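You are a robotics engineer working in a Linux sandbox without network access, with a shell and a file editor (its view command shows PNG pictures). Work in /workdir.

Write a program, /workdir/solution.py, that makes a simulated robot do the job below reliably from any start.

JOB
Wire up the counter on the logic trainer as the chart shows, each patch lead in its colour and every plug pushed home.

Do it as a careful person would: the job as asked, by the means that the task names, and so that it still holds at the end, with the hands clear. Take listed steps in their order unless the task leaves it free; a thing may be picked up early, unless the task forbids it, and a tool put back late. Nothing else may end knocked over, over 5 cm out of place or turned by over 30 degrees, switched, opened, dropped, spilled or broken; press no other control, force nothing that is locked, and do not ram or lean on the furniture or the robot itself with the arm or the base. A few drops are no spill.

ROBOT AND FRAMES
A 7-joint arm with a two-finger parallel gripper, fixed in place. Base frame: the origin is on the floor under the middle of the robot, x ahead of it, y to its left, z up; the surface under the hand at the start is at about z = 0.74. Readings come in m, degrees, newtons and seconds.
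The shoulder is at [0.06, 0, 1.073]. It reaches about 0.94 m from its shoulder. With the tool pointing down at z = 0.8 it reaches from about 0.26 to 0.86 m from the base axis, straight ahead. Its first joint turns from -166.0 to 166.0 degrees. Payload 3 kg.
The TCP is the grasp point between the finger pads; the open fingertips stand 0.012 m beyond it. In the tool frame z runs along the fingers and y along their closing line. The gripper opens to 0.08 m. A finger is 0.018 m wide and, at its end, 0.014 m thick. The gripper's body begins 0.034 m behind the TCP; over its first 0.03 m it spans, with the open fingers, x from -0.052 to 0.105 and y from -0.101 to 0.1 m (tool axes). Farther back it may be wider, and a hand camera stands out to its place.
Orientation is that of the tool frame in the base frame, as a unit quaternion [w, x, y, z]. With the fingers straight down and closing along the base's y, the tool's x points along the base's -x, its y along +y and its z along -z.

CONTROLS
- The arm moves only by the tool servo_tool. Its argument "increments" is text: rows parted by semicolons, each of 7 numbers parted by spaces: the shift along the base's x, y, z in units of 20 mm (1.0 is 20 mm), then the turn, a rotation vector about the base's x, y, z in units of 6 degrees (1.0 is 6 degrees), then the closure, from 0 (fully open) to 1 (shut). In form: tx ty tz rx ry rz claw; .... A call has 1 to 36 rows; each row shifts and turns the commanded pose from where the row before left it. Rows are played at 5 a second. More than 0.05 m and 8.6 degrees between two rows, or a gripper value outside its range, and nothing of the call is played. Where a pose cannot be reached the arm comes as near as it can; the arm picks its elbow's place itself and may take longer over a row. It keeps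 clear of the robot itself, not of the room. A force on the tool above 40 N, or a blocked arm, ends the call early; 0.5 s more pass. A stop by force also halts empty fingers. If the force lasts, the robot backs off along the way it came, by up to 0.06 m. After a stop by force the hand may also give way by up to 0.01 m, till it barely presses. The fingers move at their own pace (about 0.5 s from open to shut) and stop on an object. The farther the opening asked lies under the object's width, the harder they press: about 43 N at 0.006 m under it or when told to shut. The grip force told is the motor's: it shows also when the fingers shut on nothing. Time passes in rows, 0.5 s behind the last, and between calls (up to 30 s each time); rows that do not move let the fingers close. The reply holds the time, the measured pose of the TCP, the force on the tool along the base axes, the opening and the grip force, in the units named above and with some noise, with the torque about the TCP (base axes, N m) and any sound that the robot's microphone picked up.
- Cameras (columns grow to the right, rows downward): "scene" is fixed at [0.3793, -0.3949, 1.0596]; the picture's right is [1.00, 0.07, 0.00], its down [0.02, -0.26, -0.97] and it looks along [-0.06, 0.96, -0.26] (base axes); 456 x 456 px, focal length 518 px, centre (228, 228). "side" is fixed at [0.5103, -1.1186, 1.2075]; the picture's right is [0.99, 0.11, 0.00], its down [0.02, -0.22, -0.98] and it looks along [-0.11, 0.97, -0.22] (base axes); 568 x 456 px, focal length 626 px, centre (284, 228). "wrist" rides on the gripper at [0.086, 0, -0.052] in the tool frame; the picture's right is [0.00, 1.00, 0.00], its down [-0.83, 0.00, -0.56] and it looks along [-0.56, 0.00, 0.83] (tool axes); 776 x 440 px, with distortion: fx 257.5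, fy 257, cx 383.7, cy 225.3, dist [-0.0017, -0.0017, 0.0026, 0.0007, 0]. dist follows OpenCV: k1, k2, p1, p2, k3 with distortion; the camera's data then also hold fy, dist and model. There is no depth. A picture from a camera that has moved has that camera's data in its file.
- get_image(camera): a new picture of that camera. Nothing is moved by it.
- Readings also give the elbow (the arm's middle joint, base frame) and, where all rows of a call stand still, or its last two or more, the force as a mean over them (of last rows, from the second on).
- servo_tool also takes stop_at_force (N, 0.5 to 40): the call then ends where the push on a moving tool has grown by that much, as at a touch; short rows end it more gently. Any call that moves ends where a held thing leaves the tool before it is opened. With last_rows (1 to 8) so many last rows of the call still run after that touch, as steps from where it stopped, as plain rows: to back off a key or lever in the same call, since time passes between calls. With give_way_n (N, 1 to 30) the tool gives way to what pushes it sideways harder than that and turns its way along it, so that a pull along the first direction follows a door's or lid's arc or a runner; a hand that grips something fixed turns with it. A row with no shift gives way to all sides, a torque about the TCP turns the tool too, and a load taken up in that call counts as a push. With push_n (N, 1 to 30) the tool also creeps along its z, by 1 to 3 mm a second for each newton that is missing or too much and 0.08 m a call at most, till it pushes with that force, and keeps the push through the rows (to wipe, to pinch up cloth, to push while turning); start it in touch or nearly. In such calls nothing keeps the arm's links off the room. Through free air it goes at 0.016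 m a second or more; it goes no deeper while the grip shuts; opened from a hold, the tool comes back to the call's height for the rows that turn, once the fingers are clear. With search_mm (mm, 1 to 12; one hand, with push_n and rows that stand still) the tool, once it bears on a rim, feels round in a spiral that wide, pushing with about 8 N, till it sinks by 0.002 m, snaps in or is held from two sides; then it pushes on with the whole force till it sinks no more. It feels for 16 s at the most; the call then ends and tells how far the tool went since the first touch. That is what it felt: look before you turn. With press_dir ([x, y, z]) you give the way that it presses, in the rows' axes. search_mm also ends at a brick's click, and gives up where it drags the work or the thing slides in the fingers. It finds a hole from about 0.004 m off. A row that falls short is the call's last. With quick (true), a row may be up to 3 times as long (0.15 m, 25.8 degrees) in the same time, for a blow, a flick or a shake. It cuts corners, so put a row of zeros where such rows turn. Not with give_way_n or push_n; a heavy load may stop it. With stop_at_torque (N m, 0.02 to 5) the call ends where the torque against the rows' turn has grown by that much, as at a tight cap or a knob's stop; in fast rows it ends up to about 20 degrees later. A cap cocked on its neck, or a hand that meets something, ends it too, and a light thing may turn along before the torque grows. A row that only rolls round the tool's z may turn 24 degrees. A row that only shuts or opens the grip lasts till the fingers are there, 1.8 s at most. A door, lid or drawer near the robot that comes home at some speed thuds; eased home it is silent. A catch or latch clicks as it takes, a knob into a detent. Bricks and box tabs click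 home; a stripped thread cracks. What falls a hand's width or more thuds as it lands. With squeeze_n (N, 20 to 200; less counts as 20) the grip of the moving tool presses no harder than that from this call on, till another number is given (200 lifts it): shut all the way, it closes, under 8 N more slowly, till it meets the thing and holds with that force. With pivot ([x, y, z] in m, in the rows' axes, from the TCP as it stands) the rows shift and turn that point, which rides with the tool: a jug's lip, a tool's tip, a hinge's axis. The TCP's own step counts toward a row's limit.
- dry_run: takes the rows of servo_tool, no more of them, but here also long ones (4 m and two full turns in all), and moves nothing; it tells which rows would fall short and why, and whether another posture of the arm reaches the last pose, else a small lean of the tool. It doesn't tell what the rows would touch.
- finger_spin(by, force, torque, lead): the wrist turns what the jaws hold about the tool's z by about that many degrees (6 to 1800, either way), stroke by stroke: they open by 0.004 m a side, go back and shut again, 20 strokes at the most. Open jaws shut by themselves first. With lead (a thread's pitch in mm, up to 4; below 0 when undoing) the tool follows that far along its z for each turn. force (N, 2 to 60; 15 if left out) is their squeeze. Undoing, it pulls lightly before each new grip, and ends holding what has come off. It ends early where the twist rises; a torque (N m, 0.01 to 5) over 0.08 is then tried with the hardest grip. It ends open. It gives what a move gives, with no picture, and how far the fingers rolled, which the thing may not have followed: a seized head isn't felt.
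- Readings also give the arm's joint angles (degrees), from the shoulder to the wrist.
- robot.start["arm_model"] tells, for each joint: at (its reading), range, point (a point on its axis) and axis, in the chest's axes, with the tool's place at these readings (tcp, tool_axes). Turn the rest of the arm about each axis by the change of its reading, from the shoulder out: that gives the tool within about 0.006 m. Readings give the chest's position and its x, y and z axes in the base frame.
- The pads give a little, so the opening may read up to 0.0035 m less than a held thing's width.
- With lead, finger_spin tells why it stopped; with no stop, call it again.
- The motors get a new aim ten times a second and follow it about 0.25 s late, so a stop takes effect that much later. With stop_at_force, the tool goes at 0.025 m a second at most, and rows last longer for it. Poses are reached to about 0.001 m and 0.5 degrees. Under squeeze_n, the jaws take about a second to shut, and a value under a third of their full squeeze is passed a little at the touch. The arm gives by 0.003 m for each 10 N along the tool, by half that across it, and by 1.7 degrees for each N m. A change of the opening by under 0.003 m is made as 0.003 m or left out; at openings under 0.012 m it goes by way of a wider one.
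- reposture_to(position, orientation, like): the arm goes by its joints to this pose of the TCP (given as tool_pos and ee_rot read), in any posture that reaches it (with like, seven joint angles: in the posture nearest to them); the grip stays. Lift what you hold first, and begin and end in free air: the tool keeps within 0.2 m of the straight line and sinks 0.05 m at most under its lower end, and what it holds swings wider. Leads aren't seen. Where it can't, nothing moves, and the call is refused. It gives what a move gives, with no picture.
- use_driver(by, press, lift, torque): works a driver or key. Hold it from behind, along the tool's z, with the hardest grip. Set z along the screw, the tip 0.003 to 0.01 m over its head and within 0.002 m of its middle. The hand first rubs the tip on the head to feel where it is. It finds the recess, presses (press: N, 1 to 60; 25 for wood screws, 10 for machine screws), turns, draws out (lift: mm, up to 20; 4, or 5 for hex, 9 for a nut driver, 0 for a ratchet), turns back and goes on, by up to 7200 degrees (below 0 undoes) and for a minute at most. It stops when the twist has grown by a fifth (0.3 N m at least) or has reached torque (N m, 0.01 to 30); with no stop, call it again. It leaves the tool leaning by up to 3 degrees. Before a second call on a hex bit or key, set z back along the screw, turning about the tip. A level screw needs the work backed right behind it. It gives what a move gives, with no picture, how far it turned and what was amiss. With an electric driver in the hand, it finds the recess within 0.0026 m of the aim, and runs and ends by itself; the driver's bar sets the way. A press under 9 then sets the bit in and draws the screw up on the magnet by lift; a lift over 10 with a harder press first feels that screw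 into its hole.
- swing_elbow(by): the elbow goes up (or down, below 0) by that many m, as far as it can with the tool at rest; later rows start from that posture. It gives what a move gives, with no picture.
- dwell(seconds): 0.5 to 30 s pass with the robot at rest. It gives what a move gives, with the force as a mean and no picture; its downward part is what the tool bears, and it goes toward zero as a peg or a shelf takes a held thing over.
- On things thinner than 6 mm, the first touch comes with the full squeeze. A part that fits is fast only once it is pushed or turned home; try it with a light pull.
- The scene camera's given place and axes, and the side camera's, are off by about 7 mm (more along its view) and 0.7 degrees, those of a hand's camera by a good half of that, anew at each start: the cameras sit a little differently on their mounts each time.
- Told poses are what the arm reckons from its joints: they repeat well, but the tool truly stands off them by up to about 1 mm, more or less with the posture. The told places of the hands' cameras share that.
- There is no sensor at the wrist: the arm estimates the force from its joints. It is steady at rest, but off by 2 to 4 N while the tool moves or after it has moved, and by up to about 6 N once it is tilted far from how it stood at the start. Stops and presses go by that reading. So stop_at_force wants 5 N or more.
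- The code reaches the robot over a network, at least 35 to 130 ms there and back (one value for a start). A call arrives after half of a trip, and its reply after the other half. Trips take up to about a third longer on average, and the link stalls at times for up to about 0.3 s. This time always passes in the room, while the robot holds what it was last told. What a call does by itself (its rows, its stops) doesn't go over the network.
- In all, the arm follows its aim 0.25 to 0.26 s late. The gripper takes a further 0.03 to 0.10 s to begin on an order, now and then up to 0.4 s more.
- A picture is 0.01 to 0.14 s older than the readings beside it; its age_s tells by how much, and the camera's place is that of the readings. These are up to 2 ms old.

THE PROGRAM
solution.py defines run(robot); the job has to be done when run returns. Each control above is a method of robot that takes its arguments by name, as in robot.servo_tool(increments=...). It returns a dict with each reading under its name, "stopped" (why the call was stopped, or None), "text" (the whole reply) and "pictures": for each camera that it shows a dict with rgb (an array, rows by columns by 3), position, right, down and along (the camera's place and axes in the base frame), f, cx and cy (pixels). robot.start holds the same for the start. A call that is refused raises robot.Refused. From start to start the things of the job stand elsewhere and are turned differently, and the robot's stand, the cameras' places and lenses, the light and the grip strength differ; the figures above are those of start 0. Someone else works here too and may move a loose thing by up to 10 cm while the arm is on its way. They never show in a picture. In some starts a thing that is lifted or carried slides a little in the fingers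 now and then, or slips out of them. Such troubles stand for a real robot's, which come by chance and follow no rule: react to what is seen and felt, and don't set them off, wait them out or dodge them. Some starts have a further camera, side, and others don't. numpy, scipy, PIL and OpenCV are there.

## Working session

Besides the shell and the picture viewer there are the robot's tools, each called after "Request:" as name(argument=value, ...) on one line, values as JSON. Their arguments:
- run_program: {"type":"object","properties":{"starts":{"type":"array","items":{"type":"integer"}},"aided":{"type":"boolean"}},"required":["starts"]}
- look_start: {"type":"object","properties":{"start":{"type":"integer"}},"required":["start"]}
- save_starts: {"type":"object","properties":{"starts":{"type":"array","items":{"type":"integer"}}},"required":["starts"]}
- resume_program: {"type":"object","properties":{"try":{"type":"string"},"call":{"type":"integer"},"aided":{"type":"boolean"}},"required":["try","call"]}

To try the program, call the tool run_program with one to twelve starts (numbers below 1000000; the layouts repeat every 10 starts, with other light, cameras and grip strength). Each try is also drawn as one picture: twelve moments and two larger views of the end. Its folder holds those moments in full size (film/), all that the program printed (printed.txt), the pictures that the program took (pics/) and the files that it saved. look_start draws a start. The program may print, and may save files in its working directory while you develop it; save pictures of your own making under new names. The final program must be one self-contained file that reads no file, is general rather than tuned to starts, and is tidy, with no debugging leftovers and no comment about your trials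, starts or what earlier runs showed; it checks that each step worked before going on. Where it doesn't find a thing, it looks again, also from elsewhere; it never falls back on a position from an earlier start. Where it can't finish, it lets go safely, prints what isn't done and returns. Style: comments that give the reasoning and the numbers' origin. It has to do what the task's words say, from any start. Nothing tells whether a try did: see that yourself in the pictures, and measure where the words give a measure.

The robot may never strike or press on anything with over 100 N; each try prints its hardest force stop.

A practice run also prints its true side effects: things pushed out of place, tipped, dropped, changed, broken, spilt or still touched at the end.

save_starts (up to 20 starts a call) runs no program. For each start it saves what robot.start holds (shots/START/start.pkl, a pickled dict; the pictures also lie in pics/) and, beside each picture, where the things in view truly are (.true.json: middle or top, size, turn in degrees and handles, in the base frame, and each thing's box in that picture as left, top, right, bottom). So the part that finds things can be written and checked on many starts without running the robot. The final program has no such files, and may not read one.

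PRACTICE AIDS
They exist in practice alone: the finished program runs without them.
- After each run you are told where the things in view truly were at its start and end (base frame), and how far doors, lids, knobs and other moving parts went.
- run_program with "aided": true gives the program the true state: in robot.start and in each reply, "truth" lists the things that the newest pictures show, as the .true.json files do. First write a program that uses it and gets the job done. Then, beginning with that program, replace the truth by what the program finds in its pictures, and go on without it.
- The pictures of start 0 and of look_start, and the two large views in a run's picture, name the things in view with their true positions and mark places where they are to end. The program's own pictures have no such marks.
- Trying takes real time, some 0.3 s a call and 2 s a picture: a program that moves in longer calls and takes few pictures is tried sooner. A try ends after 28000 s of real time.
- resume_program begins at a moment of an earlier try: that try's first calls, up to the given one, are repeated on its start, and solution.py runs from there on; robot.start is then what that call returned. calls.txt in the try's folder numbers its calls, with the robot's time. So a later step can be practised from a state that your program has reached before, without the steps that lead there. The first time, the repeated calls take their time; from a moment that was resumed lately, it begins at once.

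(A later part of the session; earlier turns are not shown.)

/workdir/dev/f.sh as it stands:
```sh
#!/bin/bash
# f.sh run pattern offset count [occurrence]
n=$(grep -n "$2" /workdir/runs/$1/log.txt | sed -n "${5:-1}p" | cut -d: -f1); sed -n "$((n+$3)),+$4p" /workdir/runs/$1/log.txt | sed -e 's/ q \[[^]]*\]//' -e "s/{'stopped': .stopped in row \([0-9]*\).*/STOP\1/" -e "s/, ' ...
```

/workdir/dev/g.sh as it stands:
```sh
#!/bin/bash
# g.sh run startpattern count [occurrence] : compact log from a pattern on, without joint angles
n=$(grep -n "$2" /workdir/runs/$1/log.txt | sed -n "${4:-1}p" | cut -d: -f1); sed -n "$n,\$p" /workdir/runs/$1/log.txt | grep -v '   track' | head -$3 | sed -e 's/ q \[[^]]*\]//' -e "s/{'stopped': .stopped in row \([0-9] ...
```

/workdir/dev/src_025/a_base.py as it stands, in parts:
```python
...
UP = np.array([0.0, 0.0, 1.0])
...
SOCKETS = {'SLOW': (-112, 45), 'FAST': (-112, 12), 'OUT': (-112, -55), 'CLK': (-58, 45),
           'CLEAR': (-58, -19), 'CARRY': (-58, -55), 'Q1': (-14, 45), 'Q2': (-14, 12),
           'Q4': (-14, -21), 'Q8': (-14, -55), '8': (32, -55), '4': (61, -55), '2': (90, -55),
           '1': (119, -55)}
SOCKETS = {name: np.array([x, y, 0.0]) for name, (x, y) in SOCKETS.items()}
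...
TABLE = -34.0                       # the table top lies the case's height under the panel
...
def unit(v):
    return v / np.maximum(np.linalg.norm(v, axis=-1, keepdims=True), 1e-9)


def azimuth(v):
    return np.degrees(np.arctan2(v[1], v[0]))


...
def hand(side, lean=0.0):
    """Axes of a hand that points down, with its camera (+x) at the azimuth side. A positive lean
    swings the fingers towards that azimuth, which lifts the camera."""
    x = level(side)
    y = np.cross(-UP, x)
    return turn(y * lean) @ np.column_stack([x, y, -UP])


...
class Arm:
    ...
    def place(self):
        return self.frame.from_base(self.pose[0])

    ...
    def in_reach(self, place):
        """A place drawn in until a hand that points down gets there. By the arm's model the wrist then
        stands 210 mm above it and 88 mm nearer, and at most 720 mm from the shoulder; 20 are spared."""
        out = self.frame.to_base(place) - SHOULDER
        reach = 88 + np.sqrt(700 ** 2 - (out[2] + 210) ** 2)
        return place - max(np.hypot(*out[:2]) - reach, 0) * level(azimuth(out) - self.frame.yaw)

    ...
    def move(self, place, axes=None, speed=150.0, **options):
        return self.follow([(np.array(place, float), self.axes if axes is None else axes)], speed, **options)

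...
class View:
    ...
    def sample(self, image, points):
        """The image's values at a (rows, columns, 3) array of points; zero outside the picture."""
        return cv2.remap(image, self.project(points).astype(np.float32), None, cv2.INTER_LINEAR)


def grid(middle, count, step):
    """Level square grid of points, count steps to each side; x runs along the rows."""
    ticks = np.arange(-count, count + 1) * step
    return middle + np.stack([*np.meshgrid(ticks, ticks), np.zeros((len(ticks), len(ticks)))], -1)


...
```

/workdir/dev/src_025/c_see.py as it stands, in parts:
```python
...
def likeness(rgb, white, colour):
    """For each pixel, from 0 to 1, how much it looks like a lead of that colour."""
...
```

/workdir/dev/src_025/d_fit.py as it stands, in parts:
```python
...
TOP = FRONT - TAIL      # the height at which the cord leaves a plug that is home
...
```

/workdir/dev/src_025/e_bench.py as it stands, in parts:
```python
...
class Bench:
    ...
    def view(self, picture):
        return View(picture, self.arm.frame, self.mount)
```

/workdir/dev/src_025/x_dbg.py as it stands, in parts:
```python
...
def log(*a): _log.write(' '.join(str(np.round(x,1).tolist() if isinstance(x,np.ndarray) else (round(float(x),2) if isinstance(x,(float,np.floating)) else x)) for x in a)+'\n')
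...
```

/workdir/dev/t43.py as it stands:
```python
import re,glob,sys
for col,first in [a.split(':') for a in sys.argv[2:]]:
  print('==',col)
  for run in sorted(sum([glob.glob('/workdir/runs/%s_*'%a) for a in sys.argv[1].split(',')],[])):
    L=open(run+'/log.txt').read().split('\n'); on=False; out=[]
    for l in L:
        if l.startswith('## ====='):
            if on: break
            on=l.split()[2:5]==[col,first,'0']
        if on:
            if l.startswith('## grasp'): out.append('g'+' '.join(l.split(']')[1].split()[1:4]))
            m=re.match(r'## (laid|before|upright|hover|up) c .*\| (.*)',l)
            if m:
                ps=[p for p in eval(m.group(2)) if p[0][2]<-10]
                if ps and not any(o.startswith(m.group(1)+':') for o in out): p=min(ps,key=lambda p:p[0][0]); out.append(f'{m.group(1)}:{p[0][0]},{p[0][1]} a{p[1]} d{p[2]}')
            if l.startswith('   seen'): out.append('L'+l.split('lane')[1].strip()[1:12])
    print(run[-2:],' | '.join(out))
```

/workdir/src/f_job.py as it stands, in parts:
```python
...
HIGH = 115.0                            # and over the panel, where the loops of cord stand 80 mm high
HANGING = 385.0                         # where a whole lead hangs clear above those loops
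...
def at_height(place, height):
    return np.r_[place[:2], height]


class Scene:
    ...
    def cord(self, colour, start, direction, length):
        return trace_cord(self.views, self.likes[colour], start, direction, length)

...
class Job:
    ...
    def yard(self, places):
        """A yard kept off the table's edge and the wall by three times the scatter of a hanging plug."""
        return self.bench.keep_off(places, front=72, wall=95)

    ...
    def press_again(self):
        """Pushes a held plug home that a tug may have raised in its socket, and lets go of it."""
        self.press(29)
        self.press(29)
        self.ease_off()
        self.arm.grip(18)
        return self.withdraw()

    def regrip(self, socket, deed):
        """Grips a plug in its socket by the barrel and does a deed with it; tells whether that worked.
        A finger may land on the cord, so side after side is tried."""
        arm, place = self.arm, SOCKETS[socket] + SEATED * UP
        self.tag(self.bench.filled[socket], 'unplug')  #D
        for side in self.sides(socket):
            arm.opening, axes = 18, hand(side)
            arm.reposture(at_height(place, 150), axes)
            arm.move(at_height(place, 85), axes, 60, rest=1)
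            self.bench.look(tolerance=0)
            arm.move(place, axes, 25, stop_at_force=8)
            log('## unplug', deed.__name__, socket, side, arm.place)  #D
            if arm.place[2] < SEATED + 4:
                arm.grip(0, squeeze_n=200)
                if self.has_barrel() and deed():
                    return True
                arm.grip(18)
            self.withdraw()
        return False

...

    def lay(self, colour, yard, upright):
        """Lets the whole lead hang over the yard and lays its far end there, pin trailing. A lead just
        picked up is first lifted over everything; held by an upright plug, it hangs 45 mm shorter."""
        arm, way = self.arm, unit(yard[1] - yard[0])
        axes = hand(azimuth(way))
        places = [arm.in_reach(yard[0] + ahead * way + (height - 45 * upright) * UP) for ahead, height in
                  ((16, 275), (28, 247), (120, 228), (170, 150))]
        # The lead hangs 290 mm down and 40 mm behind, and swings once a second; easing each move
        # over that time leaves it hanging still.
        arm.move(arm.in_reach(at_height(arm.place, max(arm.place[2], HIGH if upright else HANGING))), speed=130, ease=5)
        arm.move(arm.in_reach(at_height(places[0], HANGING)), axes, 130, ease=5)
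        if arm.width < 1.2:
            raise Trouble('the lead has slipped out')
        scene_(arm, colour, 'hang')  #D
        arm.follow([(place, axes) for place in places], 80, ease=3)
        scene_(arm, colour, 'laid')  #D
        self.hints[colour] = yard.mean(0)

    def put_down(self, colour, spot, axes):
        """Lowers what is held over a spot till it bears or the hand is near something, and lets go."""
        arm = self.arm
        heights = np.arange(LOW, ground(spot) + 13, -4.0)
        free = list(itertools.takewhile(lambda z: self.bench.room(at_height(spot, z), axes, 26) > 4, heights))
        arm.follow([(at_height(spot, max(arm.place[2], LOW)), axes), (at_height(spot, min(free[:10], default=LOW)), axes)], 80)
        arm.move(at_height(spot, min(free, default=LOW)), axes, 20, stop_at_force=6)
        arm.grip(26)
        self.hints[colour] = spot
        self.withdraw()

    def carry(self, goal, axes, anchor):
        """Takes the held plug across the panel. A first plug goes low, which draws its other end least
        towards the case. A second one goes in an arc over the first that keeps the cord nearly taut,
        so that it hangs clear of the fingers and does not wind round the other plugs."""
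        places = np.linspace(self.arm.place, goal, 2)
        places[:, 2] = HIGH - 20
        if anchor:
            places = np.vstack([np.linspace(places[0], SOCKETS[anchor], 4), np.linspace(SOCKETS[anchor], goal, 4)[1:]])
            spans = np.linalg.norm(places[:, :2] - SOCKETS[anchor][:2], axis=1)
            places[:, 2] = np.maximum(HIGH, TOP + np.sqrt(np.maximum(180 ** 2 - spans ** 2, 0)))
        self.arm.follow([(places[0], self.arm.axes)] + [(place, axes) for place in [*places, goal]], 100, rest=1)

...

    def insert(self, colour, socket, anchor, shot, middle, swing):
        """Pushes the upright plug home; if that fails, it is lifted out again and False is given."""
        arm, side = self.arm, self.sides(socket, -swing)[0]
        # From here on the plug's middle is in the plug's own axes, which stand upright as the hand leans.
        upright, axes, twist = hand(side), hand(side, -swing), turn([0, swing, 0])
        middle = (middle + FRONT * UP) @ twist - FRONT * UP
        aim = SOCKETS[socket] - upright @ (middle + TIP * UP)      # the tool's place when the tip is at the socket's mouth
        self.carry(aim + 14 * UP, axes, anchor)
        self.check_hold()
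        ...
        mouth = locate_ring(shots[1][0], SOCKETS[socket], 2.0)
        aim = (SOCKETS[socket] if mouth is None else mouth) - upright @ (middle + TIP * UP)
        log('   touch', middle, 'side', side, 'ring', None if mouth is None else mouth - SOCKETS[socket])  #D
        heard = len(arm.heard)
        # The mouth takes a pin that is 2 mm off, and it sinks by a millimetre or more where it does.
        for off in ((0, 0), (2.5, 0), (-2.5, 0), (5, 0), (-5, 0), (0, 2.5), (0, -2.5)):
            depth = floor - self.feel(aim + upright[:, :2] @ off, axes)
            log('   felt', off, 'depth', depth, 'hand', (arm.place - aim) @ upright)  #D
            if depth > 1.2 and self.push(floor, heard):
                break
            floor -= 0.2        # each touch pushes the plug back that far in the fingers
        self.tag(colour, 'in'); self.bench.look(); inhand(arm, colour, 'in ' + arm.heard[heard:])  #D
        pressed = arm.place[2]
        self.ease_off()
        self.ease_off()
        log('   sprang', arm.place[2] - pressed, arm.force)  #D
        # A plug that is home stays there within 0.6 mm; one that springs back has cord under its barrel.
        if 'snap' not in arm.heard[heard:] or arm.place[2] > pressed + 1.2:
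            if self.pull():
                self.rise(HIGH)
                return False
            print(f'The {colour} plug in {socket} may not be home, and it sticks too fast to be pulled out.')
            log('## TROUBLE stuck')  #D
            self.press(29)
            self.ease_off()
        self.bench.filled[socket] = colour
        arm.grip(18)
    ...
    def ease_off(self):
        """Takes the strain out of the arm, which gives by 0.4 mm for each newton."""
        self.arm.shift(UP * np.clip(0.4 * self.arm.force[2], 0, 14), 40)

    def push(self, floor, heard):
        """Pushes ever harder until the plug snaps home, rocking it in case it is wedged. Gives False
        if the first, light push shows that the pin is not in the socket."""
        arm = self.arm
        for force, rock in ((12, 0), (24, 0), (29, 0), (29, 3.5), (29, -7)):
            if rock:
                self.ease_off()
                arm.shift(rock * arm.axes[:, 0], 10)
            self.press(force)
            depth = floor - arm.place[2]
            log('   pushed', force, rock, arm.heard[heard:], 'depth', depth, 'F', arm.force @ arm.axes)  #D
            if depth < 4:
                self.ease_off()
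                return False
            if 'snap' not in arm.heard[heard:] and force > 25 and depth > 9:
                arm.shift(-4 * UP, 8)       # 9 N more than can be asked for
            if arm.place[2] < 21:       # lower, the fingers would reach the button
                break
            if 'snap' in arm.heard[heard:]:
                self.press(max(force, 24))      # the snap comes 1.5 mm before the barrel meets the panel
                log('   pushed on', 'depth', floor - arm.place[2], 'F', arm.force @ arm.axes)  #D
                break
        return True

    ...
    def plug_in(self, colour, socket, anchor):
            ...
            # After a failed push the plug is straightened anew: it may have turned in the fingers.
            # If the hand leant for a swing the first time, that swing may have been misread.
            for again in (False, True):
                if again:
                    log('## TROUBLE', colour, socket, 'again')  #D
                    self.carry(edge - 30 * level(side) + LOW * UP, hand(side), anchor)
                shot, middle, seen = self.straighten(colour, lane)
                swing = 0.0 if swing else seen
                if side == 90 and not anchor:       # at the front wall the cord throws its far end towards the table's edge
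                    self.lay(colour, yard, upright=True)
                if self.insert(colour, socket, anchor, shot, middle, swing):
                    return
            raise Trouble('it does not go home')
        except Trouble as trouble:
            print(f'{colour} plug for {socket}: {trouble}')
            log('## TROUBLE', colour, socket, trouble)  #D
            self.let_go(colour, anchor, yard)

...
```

```bash
cd /workdir; dev/g.sh 025_start73 '## ===== red 1 1' 52; echo; dev/g.sh 025_start73 '## ===== black OUT 1' 28;  echo; dev/f.sh 025_start73 '## hooked' -14 42 3
```

```text
## ===== red 1 1
  651 repo 1256.5 [-307.6, -53.4, 165.0] -90 0 F [3.1, 0.7, -2.2] w 17.7  
  653 [-197.1, -22.9, 164.9] -90 0 F [0.0, 0.3, -2.3] w 17.7  
  655 [-252.2, -87.9, 149.2] -90 0 F [0.8, 1.7, -0.4] w 17.7  
   plugs red [(0.96, [-171, -39, -27], -127, -4), (0.32, [-144, -2, -12], 55, -41)]
  657 repo 1263.6 [-142.9, -71.2, 111.0] -148 0 F [0.7, -0.8, -0.3] w 17.7  
  659 [-153.7, -24.2, 54.5] -147 0 F [-0.7, 0.0, -1.3] w 24.8  
   plugs red [(0.97, [-171, -39, -29], -127, 3), (0.5, [-174, -42, -18], -133, 38), (0.3, [-141, -6, -10], 100, 79)]
## grasp [-166.8, -32.8, -20.5] 8.16 -147.0 0.0 25 -8 crowd 0
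## table c [22.6, -2.5, 81.6] tilt 90 | [([-171, -39, -27], 52, 0), ([-14, 46, 12], 0, 90)]
  661 [-167.1, -32.9, -6.7] -147 0 F [-0.3, 0.9, -0.4] w 24.8  
  662 [-167.0, -33.4, -14.9] -148 0 F [1.9, -0.0, -1.2] w 23.0 {'stop_at_force': 8} STOP3, as far along as the tool got", 'stopped in row 3': "the for
## TROUBLE red something lies under the fingers
  663 [-167.0, -33.3, -14.2] -148 0 F [-0.6, 0.0, 0.5] w 25.1  
  664 [-166.5, -33.5, 150.0] -148 0 F [-0.8, 0.3, -2.6] w 24.6 {'stop_at_force': 9} 
  665 repo 1279.9 [-226.0, -53.8, 164.8] -90 0 F [0.6, -0.2, -0.2] w 24.6  
  667 [-115.5, -23.2, 165.5] -90 0 F [-0.9, -1.8, -0.8] w 24.6  
  669 [-170.7, -88.7, 149.8] -90 0 F [1.5, -0.3, -2.7] w 24.6  
   plugs red [(0.97, [-171, -34, -28], -109, 5), (0.34, [-146, -1, -11], 108, 31), (0.32, [-171, -43, -12], 171, 68)]
  671 repo 1286.3 [-125.9, -40.9, 111.7] -109 0 F [0.7, 1.5, -1.0] w 24.6  
  673 [-164.3, -12.0, 56.6] -109 0 F [0.1, 1.4, -0.9] w 17.7  
   plugs red [(1.0, [-171, -34, -28], -109, 4), (0.53, [-171, -42, -13], -135, 60), (0.34, [-146, 0, -12], 110, 31)]
## grasp [-168.8, -26.6, -19.1] 7.43 -109.0 10.0 18 -10 crowd 0
## table c [23.3, 0.5, 83.2] tilt 90 | [([-172, -34, -27], 71, 0), ([-14, 46, 12], 0, 90)]
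  675 [-168.0, -26.8, -6.8] -109 10 F [1.8, -0.6, 0.1] w 17.7  
  676 [-170.0, -26.8, -16.4] -108 10 F [-1.9, -0.1, 2.0] w 17.5 {'stop_at_force': 8} STOP3, as far along as the tool got", 'stopped in row 3': "the fo
  677 [-168.3, -26.8, -16.8] -108 10 F [1.0, -1.0, -0.3] w 11.3 {'squeeze_n': 20} 
  678 [-169.2, -26.4, 70.0] -109 0 F [-0.0, -0.3, -1.3] w 11.0  
  679 [-188.3, 13.3, 69.8] 0 0 F [0.5, -1.0, -1.6] w 11.3  
   seen 0.85 prior 95.91 beta 115.91 c [9.1, -0.7, 3.5] lane [-140.0, 13.0, 0.0]
## before c [0.9, -1.7, 8.0] tilt 107 | [([-188, 14, 62], -170, -17), ([-14, 46, 12], 0, 90)]
  681 [-176.5, 13.7, -8.1] 0 23 F [0.8, -0.2, -1.7] w 11.0  
  682 [-141.6, 13.7, 31.4] 0 0 F [0.8, -0.5, -0.7] w 11.0  
  683 [-141.8, 13.6, 31.3] 0 0 F [1.0, -0.5, -0.7] w 10.8 {'squeeze_n': 200} 
  684 [-151.2, 13.4, 16.1] 0 0 F [1.1, 0.3, -1.3] w 10.8  
  685 [-132.6, 12.1, 18.0] 0 0 F [-2.8, -2.9, 3.8] w 10.8 {'stop_at_force': 8} 
  686 [-150.9, 11.9, 76.1] 0 0 F [-1.0, 0.7, -1.3] w 10.8  
   flat False [-7.0, 1.8, 18.0] side 0
## upright c [1.3, -2.2, 8.7] tilt 107 | [([-149, 13, 68], -169, -17), ([-14, 46, 12], 0, 90)]
## TROUBLE red 1 the plug did not meet the wall
  688 [-30.7, 41.5, 211.2] -163 0 F [-0.6, -0.8, -1.6] w 10.8  
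  689 [-158.0, 0.4, 114.6] -163 0 F [-0.1, -0.4, -0.7] w 10.8  
  690 [-209.0, -16.4, 114.4] -163 0 F [0.0, 0.4, -0.6] w 10.8 {'stop_at_force': 5} 
  691 [-209.3, -17.3, 34.3] -162 30 F [1.2, 0.0, -0.3] w 10.8  
  692 [-209.7, -17.2, -5.3] -162 30 F [-0.1, -2.1, 1.1] w 10.8 {'stop_at_force': 6} 
  693 [-208.8, -17.9, -6.6] -162 30 F [-0.2, -1.7, 0.5] w 25.8  
  694 [-209.0, -17.7, 150.4] -162 30 F [0.2, -1.0, -2.7] w 25.8 {'stop_at_force': 9} 
## put c [-92.9, -9.6, 151.6] tilt 103 | [([-202, -25, -27], 80, 0), ([-14, 46, 12], 0, 90)]
## ===== red 1 2
  696 repo 1347.3 [-264.7, -32.8, 165.1] -90 0 F [-0.1, 0.1, -1.9] w 25.8  
  698 [-153.9, -1.6, 165.5] -90 0 F [2.3, -1.1, -0.1] w 25.8  
  700 [-208.8, -67.0, 149.6] -90 0 F [0.2, -1.1, -1.5] w 25.8  

## ===== black OUT 1
  963 [-54.3, -24.6, 149.1] -30 0 F [1.2, -0.7, -1.9] w 17.7  
  964 repo 1839.6 [-308.6, -53.6, 165.2] -90 0 F [0.1, -0.0, 0.0] w 17.7  
  966 [-196.9, -22.6, 165.0] -90 0 F [-0.4, -1.0, -1.6] w 17.7  
  968 [-253.5, -88.2, 149.3] -90 0 F [1.4, 0.2, -1.7] w 17.7  
   plugs black [(0.75, [-175, 10, -24], 158, 23)]
  970 repo 1852.6 [-183.3, -34.6, 111.0] 158 0 F [0.0, 0.1, -2.0] w 17.7  
  972 [-153.6, 0.2, 62.4] 159 0 F [1.3, -2.0, 0.3] w 23.7  
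   plugs black [(0.66, [-175, 11, -23], 162, 11), (0.39, [-129, 41, 18], 16, 47), (0.32, [-130, -14, 4], 172, 9)]
## grasp [-166.1, 8.0, -14.4] 1.68 162.0 0.0 24 -10 crowd 0
## table c [24.8, 2.5, 86.8] tilt 72 | [([-175, 12, -24], -57, 18), ([-58, -19, 12], -40, 89)]
  974 [-166.4, 8.3, -1.2] 161 0 F [1.5, -2.2, -1.4] w 23.7  
  975 [-166.7, 8.5, -13.7] 162 0 F [2.4, -0.9, -1.5] w 23.7 {'stop_at_force': 8} 
  976 [-166.4, 7.9, -13.6] 162 0 F [1.9, -1.1, 1.0] w 10.1 {'squeeze_n': 20} 
  977 [-166.2, 7.7, 69.4] 127 0 F [0.4, 0.3, -2.2] w 10.1  
  978 [-165.5, 7.9, 115.5] 127 0 F [2.7, -0.4, -1.4] w 10.1  
  979 [-86.5, -132.7, 114.1] 90 0 F [-0.2, -0.8, -2.6] w 10.1  
  980 [-85.9, -133.4, 70.0] 90 0 F [-0.2, -0.8, -2.1] w 10.1  
   seen 0.67 prior 78.66 beta 82.66 c [14.2, -0.7, 15.3] lane [-86.0, -85.0, 0.0]
## before c [16.7, -0.8, 13.4] tilt 90 | [([-86, -117, 57], 91, 0), ([-58, -19, 12], 0, 90)]
  982 [-86.9, -121.6, 14.7] 90 15 F [1.2, 0.6, -2.9] w 10.1  
  983 [-85.4, -115.6, 18.0] 90 15 F [0.9, -1.4, -2.2] w 0.0  STOP3, 'stopped in row 3': 'the held thing left the tool; the commanded pose is now the m
  984 [-85.6, -131.4, 48.4] 90 15 F [-0.0, -0.1, -3.2] w 0.0  
## TROUBLE black OUT the barrel has slipped from the fingers
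  985 [-85.6, -131.1, 48.4] 90 15 F [-0.1, -0.1, -3.1] w 17.9  
  986 [-85.5, -131.0, 148.7] 90 15 F [-0.2, -0.5, -3.2] w 17.9 {'stop_at_force': 9} 
## ===== black OUT 2
  987 repo 1881.6 [-230.0, -4.8, 165.4] -90 0 F [0.5, -2.0, -1.2] w 17.9  

  511 [32.3, -56.6, 40.1] 30 5 F [0.7, 0.5, 0.1] w 17.9  
  512 [44.7, -49.4, 40.8] 30 5 F [-1.3, -0.7, -0.6] w 17.7 {'stop_at_force': 7} STOP6
  513 [45.0, -49.4, 150.2] 30 5 F [1.1, 0.6, -0.7] w 17.9 {'stop_at_force': 9} 
  514 repo 998.1 [32.1, -55.6, 149.8] 30 0 F [0.1, 0.1, -0.4] w 17.9  
  515 [31.8, -54.3, 85.2] 30 0 F [-0.1, 1.1, -0.3] w 17.9  
  517 [30.8, -53.6, 27.2] 30 0 F [-0.7, 1.4, -0.1] w 17.9 {'stop_at_force': 8} 
## unplug press_again 8 30 [30.8, -53.6, 27.2]
  518 [31.4, -53.9, 27.3] 30 0 F [-0.3, -1.4, 0.2] w 10.8 {'squeeze_n': 200} 
  519 [31.6, -54.6, 25.8] 30 1 F [1.3, -5.4, 29.0] w 10.8 {'push_n': 29, 'give_way_n': 3} 
  520 [31.6, -54.6, 25.7] 30 1 F [0.4, -1.0, 28.3] w 10.8 {'push_n': 29, 'give_way_n': 3} 
  521 [31.7, -55.1, 25.8] 30 1 F [-3.2, 7.5, 4.9] w 10.8  
  522 [31.6, -55.1, 25.7] 30 1 F [-0.3, -0.7, -0.6] w 17.9  
  523 [33.0, -59.1, 45.8] 30 0 F [0.8, -0.0, -2.6] w 17.9 {'stop_at_force': 9} STOP7
## hooked [33.0, -59.1, 45.8] [0.8, -0.0, -2.6]
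## hooked not seen
  525 [33.1, -58.9, 40.2] 30 0 F [-0.2, 0.2, -0.6] w 17.9  
  526 [46.0, -50.7, 40.1] 30 0 F [-2.4, -2.2, -0.3] w 17.9 {'stop_at_force': 7} STOP6
  527 [46.7, -50.9, 151.0] 30 0 F [-2.2, 0.9, -1.1] w 17.9 {'stop_at_force': 9} 
  528 [46.8, -50.9, 150.8] 30 0 F [-2.2, 0.9, -1.3] w 17.9  
  529 repo 1023.2 [32.2, -54.9, 149.8] -15 0 F [-1.0, 0.6, -2.6] w 17.9  
  530 [31.8, -54.8, 84.8] -15 0 F [1.4, 1.0, -0.9] w 17.9  
  532 [32.1, -54.1, 27.5] -15 0 F [-0.1, -0.2, -0.4] w 17.9 {'stop_at_force': 8} 
## unplug press_again 8 -15 [32.1, -54.1, 27.5]
  533 [32.1, -54.1, 27.6] -15 0 F [-0.1, -0.1, -0.4] w 10.8 {'squeeze_n': 200} 
  534 [31.3, -54.7, 26.0] -15 0 F [1.6, -4.7, 27.6] w 10.8 {'push_n': 29, 'give_way_n': 3} 
  535 [31.4, -54.8, 25.9] -15 1 F [0.2, -3.6, 29.3] w 10.8 {'push_n': 29, 'give_way_n': 3} 
  536 [31.4, -55.0, 25.9] -15 0 F [-3.9, 7.9, 4.0] w 10.8  
  537 [31.4, -55.0, 25.9] -15 0 F [0.3, 0.4, -0.7] w 17.9  
  538 [33.2, -59.0, 146.6] -15 0 F [-0.6, -0.4, -1.2] w 17.9 {'stop_at_force': 9} 
## up not seen
## ===== blue Q8 3
  540 [33.0, -59.0, 150.9] -15 0 F [0.2, 1.3, -0.6] w 17.9  
  541 repo 1045.6 [-142.8, -149.8, 164.6] -90 0 F [1.0, 1.0, -2.6] w 17.9  
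  543 [-30.2, -119.4, 164.8] -90 0 F [0.9, 0.1, -0.5] w 17.9  
  545 [-88.3, -185.5, 150.1] -90 0 F [1.2, 0.9, -0.5] w 17.9  
   plugs blue [(0.99, [-164, -100, -29], 168, 1)]
  547 repo 1054.2 [-148.8, -146.6, 110.9] -172 0 F [-0.2, -1.1, 1.8] w 17.9  
  549 [-139.5, -101.2, 54.3] -172 0 F [0.5, -1.2, 0.7] w 24.8  
   plugs blue [(0.99, [-163, -101, -29], 168, 2), (0.55, [-169, -104, -15], 140, 51)]
## grasp [-153.9, -103.0, -20.5] 5.17 -172.0 0.0 25 -10 crowd 0
## table not seen
```

```bash
cd /workdir; dev/g.sh 025_start74 '## ===== blue 8 0' 16; echo; dev/f.sh 025_start75 'did not meet' -42 50;  grep -nE '^## (=====|TROUBLE|trainer|lost|hooked|caught|pinch|unplug|pulled|EMPTY|END)' runs/025_start75/log.txt | tail -22 | cut -c1-150
```

```text
## ===== blue 8 0
  337 repo 695.5 [63.2, -209.8, 165.3] -90 0 F [1.0, 0.2, -0.1] w 25.8  {'heard': 'thud'}
  339 [173.6, -179.7, 164.8] -90 0 F [0.5, -0.2, -1.9] w 25.8  
  341 [118.4, -244.8, 149.5] -90 0 F [1.3, -0.1, -0.9] w 25.8  
   plugs blue [(0.96, [126, -159, -29], 164, 0), (0.96, [117, -193, -29], 164, -1)]
  343 repo 704.2 [141.7, -153.3, 110.9] 164 0 F [1.0, 0.1, -1.6] w 25.8  
  345 [145.3, -201.4, 56.2] 164 0 F [1.6, 0.0, -0.8] w 14.9  
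   plugs blue [(1.0, [117, -194, -28], 165, 3), (1.0, [126, -159, -27], 166, 2), (0.47, [112, -190, -13], -162, 60)]
## grasp [129.5, -197.6, -19.1] 8.75 165.0 10.0 15 -12 crowd 25
## table not seen
  347 [129.5, -197.5, -7.2] 165 10 F [0.3, -0.6, 0.0] w 14.9  
  348 [129.8, -197.8, -10.7] 165 10 F [0.5, -0.1, -0.9] w 14.9 {'stop_at_force': 8} STOP3, as far along as the tool got", 'stopped in row 3': "the for
## TROUBLE blue something lies under the fingers
  349 [129.8, -197.8, -10.5] 165 10 F [0.8, 0.1, -0.2] w 17.8  
  350 [129.6, -198.2, 150.9] 165 10 F [1.3, -0.3, -0.9] w 17.8 {'stop_at_force': 9} 
  351 repo 722.2 [71.3, -174.2, 165.0] -90 0 F [1.1, 0.5, -0.7] w 17.8  

## hover c [-12.0, -0.3, 17.8] tilt 24 | [([-222, -39, -25], -142, 18), ([-64, 45, 38], -3, 61)]
  710 [-47.9, 46.1, 61.0] 0 5 F [-2.3, -0.8, -3.1] w 10.5  
  711 [-47.5, 46.1, 41.2] 0 5 F [-0.2, -0.1, 0.7] w 10.5 {'stop_at_force': 7} STOP15
  712 [-47.8, 45.6, 49.1] 0 4 F [-2.0, 0.1, -3.1] w 10.5  
   touch [-8.9, 0.3, 16.7] side 0 ring [-0.3, -0.0, 0.0]
  714 [-51.1, 45.1, 52.2] 0 5 F [-0.2, 1.2, -2.7] w 10.5  
  715 [-50.8, 45.4, 41.2] 0 5 F [-1.3, -1.6, -0.6] w 10.5 {'stop_at_force': 7} STOP10
   felt (0, 0) depth 0.0 hand [-1.3, -0.1, 0.0]
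  716 [-46.5, 45.3, 46.4] 0 5 F [-3.3, -1.3, -2.5] w 10.5  
  717 [-46.2, 45.3, 41.3] 0 5 F [-1.8, -0.6, -1.2] w 10.5 {'stop_at_force': 7} STOP7
   felt (2.5, 0) depth -0.3 hand [3.2, 0.0, -0.1]
  718 [-52.5, 44.6, 45.6] 0 5 F [-1.1, 0.1, -1.4] w 10.5  
  719 [-52.3, 45.0, 40.9] 0 5 F [-1.2, 1.1, -0.2] w 10.5 {'stop_at_force': 7} STOP7
   felt (-2.5, 0) depth -0.1 hand [-2.9, 0.3, 0.3]
  720 [-44.6, 45.5, 46.1] 0 4 F [-2.1, -0.3, -1.8] w 10.5  
  721 [-44.8, 45.7, 40.4] 0 4 F [-1.2, -0.5, 0.6] w 10.5 {'stop_at_force': 7} STOP7
   felt (5, 0) depth 0.2 hand [4.6, -0.4, 0.8]
  722 [-54.1, 44.9, 46.6] 0 5 F [0.1, 2.2, -4.0] w 10.5  
  723 [-53.9, 44.6, 40.5] 0 5 F [-0.3, 1.0, -0.6] w 10.5 {'stop_at_force': 7} STOP7
   felt (-5, 0) depth -0.1 hand [-4.5, 0.7, 0.7]
  724 [-49.9, 43.0, 46.5] 0 5 F [-2.5, 0.3, -2.2] w 10.5  
  725 [-49.7, 43.4, 40.3] 0 5 F [-0.0, -0.7, -0.4] w 10.5 {'stop_at_force': 7} STOP6
   felt (0, 2.5) depth -0.1 hand [-0.3, 1.9, 0.9]
  726 [-48.9, 47.4, 45.6] 0 4 F [-0.6, 0.0, -3.0] w 10.5  
  727 [-49.3, 47.9, 39.9] 0 4 F [-1.1, 0.0, -1.4] w 10.5 {'stop_at_force': 7} STOP7
   felt (0, -2.5) depth 0.1 hand [0.1, -2.6, 1.3]
## in  c [-12.1, 0.4, 17.8] tilt 29 | [([-220, -40, -25], -136, 18), ([-58, 47, 21], -3, 56)]
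  729 [-49.3, 48.0, 39.8] 0 4 F [-1.3, 0.1, -1.7] w 10.5  
  730 [-49.3, 48.0, 39.8] 0 4 F [-1.3, 0.1, -1.6] w 10.5  
   sprang 0.02 [-1.3, 0.1, -1.6]
  731 [-49.7, 47.3, 57.5] 0 4 F [-1.6, -0.1, -3.7] w 10.5 {'give_way_n': 3} 
## pulled [-0.4, -0.6, 17.7] [-1.6, -0.1, -3.7] 
  732 [-49.7, 47.2, 114.1] 0 4 F [-0.4, -1.1, -2.7] w 10.5  
## TROUBLE white CLK again
  733 [-170.2, 13.1, 70.0] 0 0 F [-2.4, -0.6, -0.3] w 10.5  
  734 [-150.9, 13.6, 17.2] 0 0 F [-1.7, -0.7, -2.7] w 10.5  
  735 [-133.9, 13.0, 19.0] 0 0 F [-7.5, -0.6, 1.4] w 10.9 {'stop_at_force': 8} 
  736 [-150.8, 12.8, 76.4] 0 0 F [0.4, -0.8, -1.7] w 10.9  
   flat False [-7.0, -0.0, 18.0] side 0
## upright c [-14.3, -0.2, 15.9] tilt 51 | [([-161, 5, -19], -48, 34), ([-164, 13, 60], -5, 39)]
## TROUBLE white CLK the plug did not meet the wall
  738 [-151.2, 12.9, 115.9] 0 0 F [-0.1, -0.8, -2.9] w 10.9  
  739 [-271.8, -116.1, 384.5] 47 0 F [-0.4, 2.4, -2.8] w 10.9  
## hang c [-12.6, 0.1, 16.4] tilt 51 | [([-271, -119, 161], -109, 76), ([-280, -125, 368], 42, 39)]
  741 [-210.7, 30.5, 105.4] 48 0 F [-1.7, -1.1, -1.0] w 10.9  
## laid c [-12.4, -0.3, 16.3] tilt 51 | [([-303, -96, -25], -117, 18), ([-219, 22, 89], 43, 39)]
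  743 [-220.6, 20.5, 34.5] 48 30 F [-2.8, -1.0, -2.5] w 10.9  
  744 [-219.4, 20.1, 9.5] 47 30 F [-3.3, -0.6, -0.8] w 10.9 {'stop_at_force': 6} STOP8
  745 [-219.4, 20.1, 9.4] 47 30 F [-3.3, -0.6, -1.0] w 25.8  
1067:## ===== black OUT 1
1081:## TROUBLE black the fingers missed the barrel
1088:## TROUBLE black the plug lies too near to something
1094:## unplug pull CLEAR -30 [-59.2, -18.9, 28.6]
1097:## pulled [-0.2, 0.4, 15.2] [-0.7, 1.4, -1.7] pop
1114:## ===== black CLEAR 2
1170:## hooked [-56.6, -21.6, 52.3] [-2.3, -0.5, -3.8]
1171:## hooked not seen
1179:## unplug press_again CLEAR -30 [-58.8, -17.7, 29.1]
1187:## ===== black OUT 3
1239:## hooked [-112.2, -60.3, 47.1] [-1.2, -0.1, -5.2]
1240:## hooked not seen
1248:## unplug press_again OUT -110 [-112.3, -55.0, 28.6]
1260:## ===== blue Q8 0
1310:## hooked [-15.5, -62.3, 40.4] [-1.6, 0.9, -3.0]
1311:## hooked not seen
1319:## unplug press_again Q8 -120 [-14.9, -55.1, 27.2]
1326:## hooked [-12.1, -58.1, 38.9] [-0.5, -0.4, -2.8]
1327:## hooked not seen
1336:## unplug press_again Q8 -75 [-15.3, -54.0, 47.4]
1342:## unplug press_again Q8 -165 [-14.2, -55.7, 27.8]
1354:## END 12
```

```bash
cd /workdir; python3 - <<'E'
p='src/f_job.py'; s=open(p).read()
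def rep(a,b):
    global s
    assert s.count(a)==1,(s.count(a),a)
    s=s.replace(a,b)
a=s.index("    def lay(self"); b=s.index("        # The lead hangs 290 mm down")
s=s[:a]+'''    def lay(self, colour, yard, upright):
        """Lets the whole lead hang over the yard and lays its far end there, pin trailing."""
        arm, way = self.arm, unit(yard[1] - yard[0])
        if upright:
            # From an upright plug the far end hangs 235 mm down, 40 mm behind and 35 mm to either
            # side; with the hand turned across the yard, that doubt lies along it.
            lift, axes = HIGH, hand(azimuth(way) + 90)
            start, path = yard[0] + 15 * axes[:, 0], ((65, 230), (77, 202), (125, 170), (160, 105))
        else:
            # From a level plug it hangs 275 mm down and 40 mm behind. It is first lifted over everything.
            lift, axes = HANGING, hand(azimuth(way))
            start, path = yard[0], ((16, 275), (28, 247), (120, 228), (170, 150))
        places = [arm.in_reach(start + ahead * way + height * UP) for ahead, height in path]
'''+s[b:]
rep('''        # The lead hangs 290 mm down and 40 mm behind, and swings once a second; easing each move
        # over that time leaves it hanging still.
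        arm.move(arm.in_reach(at_height(arm.place, max(arm.place[2], HIGH if upright else HANGING))), speed=130, ease=5)
''','''        # The lead swings once a second; easing each move over that time leaves it hanging still.
        arm.move(arm.in_reach(at_height(arm.place, max(arm.place[2], lift))), speed=130, ease=5)
''')
rep('''                if side == 90 and not anchor:       # at the front wall the cord throws its far end towards the table's edge
                    self.lay(colour, yard, upright=True)
                if self.insert(colour, socket, anchor, shot, middle, swing):
''','''                # At the front wall the cord points at the table's edge, and its far end may slide over.
                if side == 90 and not anchor and not self.lies_in(shot[0], colour, yard):
                    log('## relay')  #D
                    self.lay(colour, yard, upright=True)
                if self.insert(colour, socket, anchor, shot, middle, swing, again):
''')
rep('''    def put_down(self''','''    def lies_in(self, view, colour, yard):
        """Whether a picture shows a lead in the far half of its yard: 100 square mm are 30 mm of cord."""
        points = grid(at_height(yard.mean(0) - [15, 25, 0], TABLE + 3), 35, 2.0)
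        return 4 * view.sample(likeness(view.rgb, self.bench.white, colour), points).sum() > 100

    def put_down(self''')
rep('''        places = np.linspace(self.arm.place, goal, 2)
        places[:, 2] = HIGH - 20
        if anchor:
            places = np.vstack([np.linspace(places[0], SOCKETS[anchor], 4), np.linspace(SOCKETS[anchor], goal, 4)[1:]])
            spans = np.linalg.norm(places[:, :2] - SOCKETS[anchor][:2], axis=1)
            places[:, 2] = np.maximum(HIGH, TOP + np.sqrt(np.maximum(180 ** 2 - spans ** 2, 0)))
''','''        start = self.arm.place
        if anchor:
            places = np.vstack([np.linspace(start, SOCKETS[anchor], 4), np.linspace(SOCKETS[anchor], goal, 4)[1:]])
            spans = np.linalg.norm(places[:, :2] - SOCKETS[anchor][:2], axis=1)
            places[:, 2] = np.maximum(HIGH, TOP + np.sqrt(np.maximum(180 ** 2 - spans ** 2, 0)))
        else:
            way = np.linspace(start, goal, 10)[:, :2]
            crowded = any(np.linalg.norm(way - SOCKETS[socket][:2], axis=1).min() < 50 for socket in self.bench.filled)
            places = [at_height(place, HIGH - 20) for place in ((start, goal) if crowded else (start,))]
''')
rep("def insert(self, colour, socket, anchor, shot, middle, swing):","def insert(self, colour, socket, anchor, shot, middle, swing, again):")
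rep('''            if depth > 1.2 and self.push(floor, heard):
                break
''','''            pushes = self.push(floor, heard) if depth > 1.2 else 0
            if pushes:
                break
''')
rep('''        # A plug that is home stays there within 0.6 mm; one that springs back has cord under its barrel.
        if 'snap' not in arm.heard[heard:] or arm.place[2] > pressed + 1.2:
''','''        # A plug that is home stays there within 0.8 mm; one that springs back has cord under its barrel.
        # If it had to be rocked, less than that is reason enough to try once more.
        if 'snap' not in arm.heard[heard:] or arm.place[2] > pressed + (0.5 if pushes > 3 and not again else 1.2):
''')
rep('''        """Pushes ever harder until the plug snaps home, rocking it in case it is wedged. Gives False
        if the first, light push shows that the pin is not in the socket."""
        arm = self.arm
        for force, rock in ((12, 0), (24, 0), (29, 0), (29, 3.5), (29, -7)):
''','''        """Pushes ever harder until the plug snaps home, rocking it in case it is wedged. Gives the
        number of pushes, or 0 if the first, light one shows that the pin is not in the socket."""
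        arm = self.arm
        for pushes, (force, rock) in enumerate(((12, 0), (24, 0), (29, 0), (29, 3.5), (29, -7)), 1):
''')
rep('''                self.ease_off()
                return False
''','''                self.ease_off()
                return 0
''')
rep('''                break
        return True

    def let_go''','''                break
        return pushes

    def let_go''')
open(p,'w').write(s)
E
./build.sh && python3 dev/fake.py; tail -1 /tmp/fk/log.txt; grep -c relay /tmp/fk/log.txt; python3 dev/t43.py 025 red:Q1 yellow:Q2 white:CLK black:CLEAR; rm -rf dev/src_026; cp -r src dev/src_026
```

```text
1464 ../solution.py
## END 12
1
== red
73 g-117.0 0.0 24 | laid:-280,-106 a-22 d18 | L-140.0, 13. | before:-281,-115 a-140 d18 | upright:-271,-134 a-130 d0 | hover:-172,-39 a35 d3 | up:-171,-39 a52 d0
74 g-97.0 0.0 24 | laid:-334,-117 a-128 d18 | L-140.0, 13. | before:-331,-111 a-108 d17 | upright:-325,-85 a-127 d18 | hover:-188,-1 a-145 d18 | up:-189,-1 a-136 d18
75 g-88.0 0.0 24 | laid:-320,-124 a-122 d18 | L-140.0, 13. | before:-357,-130 a-112 d17 | upright:-359,-99 a-152 d18 | hover:-229,-2 a-157 d18 | up:-237,2 a-177 d18
== yellow
73 g-110.0 0.0 24 | laid:-312,-111 a-129 d18 | L-140.0, 13. | before:-317,-132 a-124 d18 | upright:-302,-136 a-103 d18 | hover:-205,-74 a-106 d18 | up:-205,-74 a-102 d18
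74 g-79.0 0.0 24 | laid:-331,-100 a-116 d18 | L-140.0, 13. | before:-320,-111 a-83 d17 | upright:-303,-86 a-107 d18 | hover:-186,-37 a-125 d18 | up:-186,-39 a-112 d18
75 g-128.0 0.0 24 | laid:-305,-135 a-116 d18 | L-140.0, 13. | before:-304,-128 a-97 d17 | upright:-301,-98 a-117 d18 | hover:-180,-42 a-137 d18 | up:-182,-45 a-123 d18
== white
73 g-123.0 0.0 24 | laid:-336,-104 a-133 d18 | L-140.0, 13. | before:-335,-99 a-110 d17 | upright:-325,-79 a-131 d18 | hover:-212,-14 a-137 d18 | up:-212,-17 a-124 d18
74 g-115.0 0.0 24 | laid:-344,-104 a-136 d18 | L-140.0, 13. | before:-342,-99 a-116 d17 | upright:-329,-77 a-134 d18 | hover:-198,-9 a-133 d18 | up:-198,-12 a-120 d18
75 g-124.0 0.0 24 | laid:-301,-133 a-117 d18 | L-140.0, 13. | before:-300,-125 a-96 d17 | upright:-291,-98 a-126 d18 | hover:-222,-39 a-142 d18
== black
73 g-57.0 0.0 24 | laid:-325,-89 a-141 d31 | L-140.0, 13. | before:-324,-87 a-138 d18 | upright:-274,-46 a-97 d18 | hover:-189,19 a-112 d18 | up:-174,11 a-57 d18
74 g-31.0 0.0 24 | laid:-340,-100 a-164 d29 | L-140.0, 13. | before:-340,-97 a-139 d18 | upright:-325,-92 a-147 d18 | hover:-243,-40 a-179 d18 | up:-242,-41 a-167 d18
75 g-123.0 0.0 24 | laid:-306,-34 a174 d18 | L-140.0, 13. | before:-309,-30 a32 d18 | upright:-275,-11 a44 d18 | hover:-184,36 a2 d18 | up:-176,38 a55 d18
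```

Request:
run_program(starts=[76,77,80,83], aided=true)

```text
start 76: the program ran to its end; ended at 1393 s after 717 calls; force stops 0; side effects: none; picture: runs/026_start76/film.png
truly, at the start (base frame, m): white patch lead middle [0.645, 0.312, 0.742]; white patch plug middle [0.555, 0.29, 0.746], turned -65.0 degrees; white patch plug middle [0.57, 0.257, 0.746], turned -65.0 degrees; black patch lead middle [0.317, 0.753, 0.744]; black patch plug middle [0.245, 0.694, 0.746], turned -40.0 degrees; black patch plug middle [0.273, 0.671, 0.746], turned -40.0 degrees; red patch lead middle [0.246, 0.73, 0.742]; red patch plug middle [0.155, 0.709, 0.746], turned -66.0 degrees; red patch plug middle [0.169, 0.676, 0.746], turned -66.0 degrees; yellow patch lead middle [0.599, 0.437, 0.742]; yellow patch plug middle [0.514, 0.398, 0.746], turned -54.0 degrees; yellow patch plug middle [0.535, 0.369, 0.746], turned -54.0 degrees; green patch lead middle [0.145, 0.581, 0.742]; green patch plug middle [0.212, 0.517, 0.746], turned 57.0 degrees; green patch plug middle [0.231, 0.547, 0.746], turned 57.0 degrees; blue patch lead middle [0.31, 0.356, 0.742]
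truly, at the end (base frame, m): white patch lead middle [0.427, 0.664, 0.847]; white patch plug middle [0.376, 0.664, 0.785], turned -102.0 degrees; white patch plug middle [0.41, 0.622, 0.785], turned 68.0 degrees; black patch lead middle [0.309, 0.61, 0.808]; black patch plug middle [0.36, 0.581, 0.785], turned 23.0 degrees; black patch plug middle [0.298, 0.601, 0.785], turned -35.0 degrees; red patch lead middle [0.478, 0.503, 0.819]; red patch plug middle [0.443, 0.421, 0.785], turned -36.0 degrees; red patch plug middle [0.437, 0.587, 0.785], turned -3.0 degrees; yellow patch lead middle [0.461, 0.509, 0.832]; yellow patch plug middle [0.424, 0.444, 0.785], turned -33.0 degrees; yellow patch plug middle [0.412, 0.567, 0.785], turned 27.0 degrees; green patch lead middle [0.433, 0.53, 0.807]; green patch plug middle [0.386, 0.546, 0.785], turned -122.0 degrees; green patch plug middle [0.406, 0.466, 0.785], turned 45.0 degrees; blue patch lead middle [0.413, 0.531, 0.82]
green plug for Q4: the plug did not meet the wall
black plug for OUT: the plug did not meet the wall

start 77: the program ran to its end; ended at 1203 s after 612 calls; force stops 0; side effects: none; picture: runs/026_start77/film.png
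truly, at the start (base frame, m): white patch lead middle [0.537, 0.262, 0.742]; white patch plug middle [0.445, 0.253, 0.746], turned -73.0 degrees; white patch plug middle [0.455, 0.219, 0.746], turned -73.0 degrees; black patch lead middle [0.124, 0.663, 0.742]; black patch plug middle [0.085, 0.578, 0.746], turned -14.0 degrees; black patch plug middle [0.12, 0.57, 0.746], turned -14.0 degrees; red patch lead middle [0.207, 0.811, 0.742]; red patch plug middle [0.117, 0.786, 0.746], turned -64.0 degrees; red patch plug middle [0.133, 0.754, 0.746], turned -64.0 degrees; yellow patch lead middle [0.461, 0.337, 0.742]; yellow patch plug middle [0.377, 0.298, 0.746], turned -54.0 degrees; yellow patch plug middle [0.398, 0.269, 0.746], turned -54.0 degrees; green patch lead middle [0.08, 0.495, 0.742]; green patch plug middle [0.161, 0.449, 0.746], turned 71.0 degrees; green patch plug middle [0.172, 0.483, 0.746], turned 71.0 degrees; blue patch lead middle [0.344, 0.306, 0.742]
truly, at the end (base frame, m): white patch lead middle [0.323, 0.62, 0.864]; white patch plug middle [0.278, 0.622, 0.785], turned -98.0 degrees; white patch plug middle [0.318, 0.586, 0.785], turned 36.0 degrees; black patch lead middle [0.216, 0.57, 0.81]; black patch plug middle [0.275, 0.538, 0.785], turned -15.0 degrees; black patch plug middle [0.211, 0.548, 0.785], turned -28.0 degrees; red patch lead middle [0.405, 0.479, 0.829]; red patch plug middle [0.382, 0.393, 0.786], turned -14.0 degrees; red patch plug middle [0.351, 0.556, 0.785], turned -18.0 degrees; yellow patch lead middle [0.387, 0.483, 0.831]; yellow patch plug middle [0.361, 0.412, 0.785], turned -26.0 degrees; yellow patch plug middle [0.329, 0.532, 0.785], turned 58.0 degrees; green patch lead middle [0.359, 0.489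, 0.813]; green patch plug middle [0.306, 0.507, 0.785], turned -88.0 degrees; green patch plug middle [0.339, 0.432, 0.785], turned 61.0 degrees; blue patch lead middle [0.271, 0.464, 0.83]
blue lead: the fingers missed the barrel

start 80: the program ran to its end; ended at 1130 s after 600 calls; force stops 0; side effects: none; picture: runs/026_start80/film.png
truly, at the start (base frame, m): white patch lead middle [0.444, 0.257, 0.742]; white patch plug middle [0.381, 0.189, 0.746], turned -32.0 degrees; white patch plug middle [0.411, 0.17, 0.746], turned -32.0 degrees; black patch lead middle [0.271, 0.685, 0.742]; black patch plug middle [0.204, 0.625, 0.746], turned -28.0 degrees; black patch plug middle [0.236, 0.608, 0.746], turned -28.0 degrees; red patch lead middle [0.179, 0.688, 0.742]; red patch plug middle [0.089, 0.666, 0.746], turned -65.0 degrees; red patch plug middle [0.104, 0.633, 0.746], turned -65.0 degrees; yellow patch lead middle [0.562, 0.406, 0.742]; yellow patch plug middle [0.486, 0.353, 0.746], turned -45.0 degrees; yellow patch plug middle [0.512, 0.328, 0.746], turned -45.0 degrees; green patch lead middle [0.083, 0.481, 0.742]; green patch plug middle [0.16, 0.429, 0.746], turned 67.0 degrees; green patch plug middle [0.174, 0.462, 0.746], turned 67.0 degrees; blue patch lead middle [0.331, 0.258, 0.742]
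truly, at the end (base frame, m): white patch lead middle [0.348, 0.541, 0.855]; white patch plug middle [0.312, 0.58, 0.785], turned -101.0 degrees; white patch plug middle [0.35, 0.542, 0.785], turned 52.0 degrees; black patch lead middle [0.254, 0.518, 0.806]; black patch plug middle [0.304, 0.497, 0.785], turned 49.0 degrees; black patch plug middle [0.241, 0.509, 0.785], turned -8.0 degrees; red patch lead middle [0.43, 0.43, 0.825]; red patch plug middle [0.403, 0.345, 0.785], turned -15.0 degrees; red patch plug middle [0.381, 0.51, 0.785], turned 24.0 degrees; yellow patch lead middle [0.412, 0.435, 0.829]; yellow patch plug middle [0.383, 0.366, 0.785], turned -28.0 degrees; yellow patch plug middle [0.357, 0.487, 0.785], turned 43.0 degrees; green patch lead middle [0.384, 0.44, 0.81]; green patch plug middle [0.334, 0.464, 0.785], turned -77.0 degrees; green patch plug middle [0.363, 0.387, 0.785], turned 58.0 degrees; blue patch lead middle [0.36, 0.457, 0.826]

start 83: the program ran to its end; ended at 1895 s after 959 calls; force stops 0; side effects: none; picture: runs/026_start83/film.png
truly, at the start (base frame, m): white patch lead middle [0.648, 0.438, 0.742]; white patch plug middle [0.555, 0.436, 0.746], turned -78.0 degrees; white patch plug middle [0.563, 0.4, 0.746], turned -78.0 degrees; black patch lead middle [0.226, 0.78, 0.742]; black patch plug middle [0.153, 0.754, 0.746], turned -54.0 degrees; black patch plug middle [0.174, 0.725, 0.746], turned -54.0 degrees; red patch lead middle [0.136, 0.749, 0.742]; red patch plug middle [0.099, 0.699, 0.746], turned -69.0 degrees; red patch plug middle [0.112, 0.666, 0.746], turned -69.0 degrees; yellow patch lead middle [0.509, 0.418, 0.742]; yellow patch plug middle [0.437, 0.374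, 0.746], turned -63.0 degrees; yellow patch plug middle [0.453, 0.342, 0.746], turned -63.0 degrees; green patch lead middle [0.02, 0.586, 0.742]; green patch plug middle [0.105, 0.549, 0.746], turned 78.0 degrees; green patch plug middle [0.113, 0.584, 0.746], turned 78.0 degrees; blue patch lead middle [0.257, 0.386, 0.742]
truly, at the end (base frame, m): white patch lead middle [0.314, 0.692, 0.808]; white patch plug middle [0.258, 0.686, 0.785], turned -92.0 degrees; white patch plug middle [0.298, 0.649, 0.785], turned 53.0 degrees; black patch lead middle [0.201, 0.604, 0.8]; black patch plug middle [0.254, 0.602, 0.785], turned 27.0 degrees; black patch plug middle [0.19, 0.612, 0.785], turned -27.0 degrees; red patch lead middle [0.368, 0.533, 0.804]; red patch plug middle [0.361, 0.456, 0.785], turned 163.0 degrees; red patch plug middle [0.33, 0.619, 0.785], turned 31.0 degrees; yellow patch lead middle [0.362, 0.533, 0.826]; yellow patch plug middle [0.339, 0.475, 0.785], turned 88.0 degrees; yellow patch plug middle [0.308, 0.595, 0.785], turned 40.0 degrees; green patch lead middle [0.286, 0.544, 0.801]; green patch plug middle [0.286, 0.571, 0.785], turned 131.0 degrees; green patch plug middle [0.318, 0.495, 0.785], turned 128.0 degrees; blue patch lead middle [0.28, 0.566, 0.812]
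green lead: no loose plug is found
green lead: no loose plug is found
blue plug for Q8: it does not go home
red plug for Q1: the plug did not meet the wall
yellow lead: the fingers missed the barrel
```

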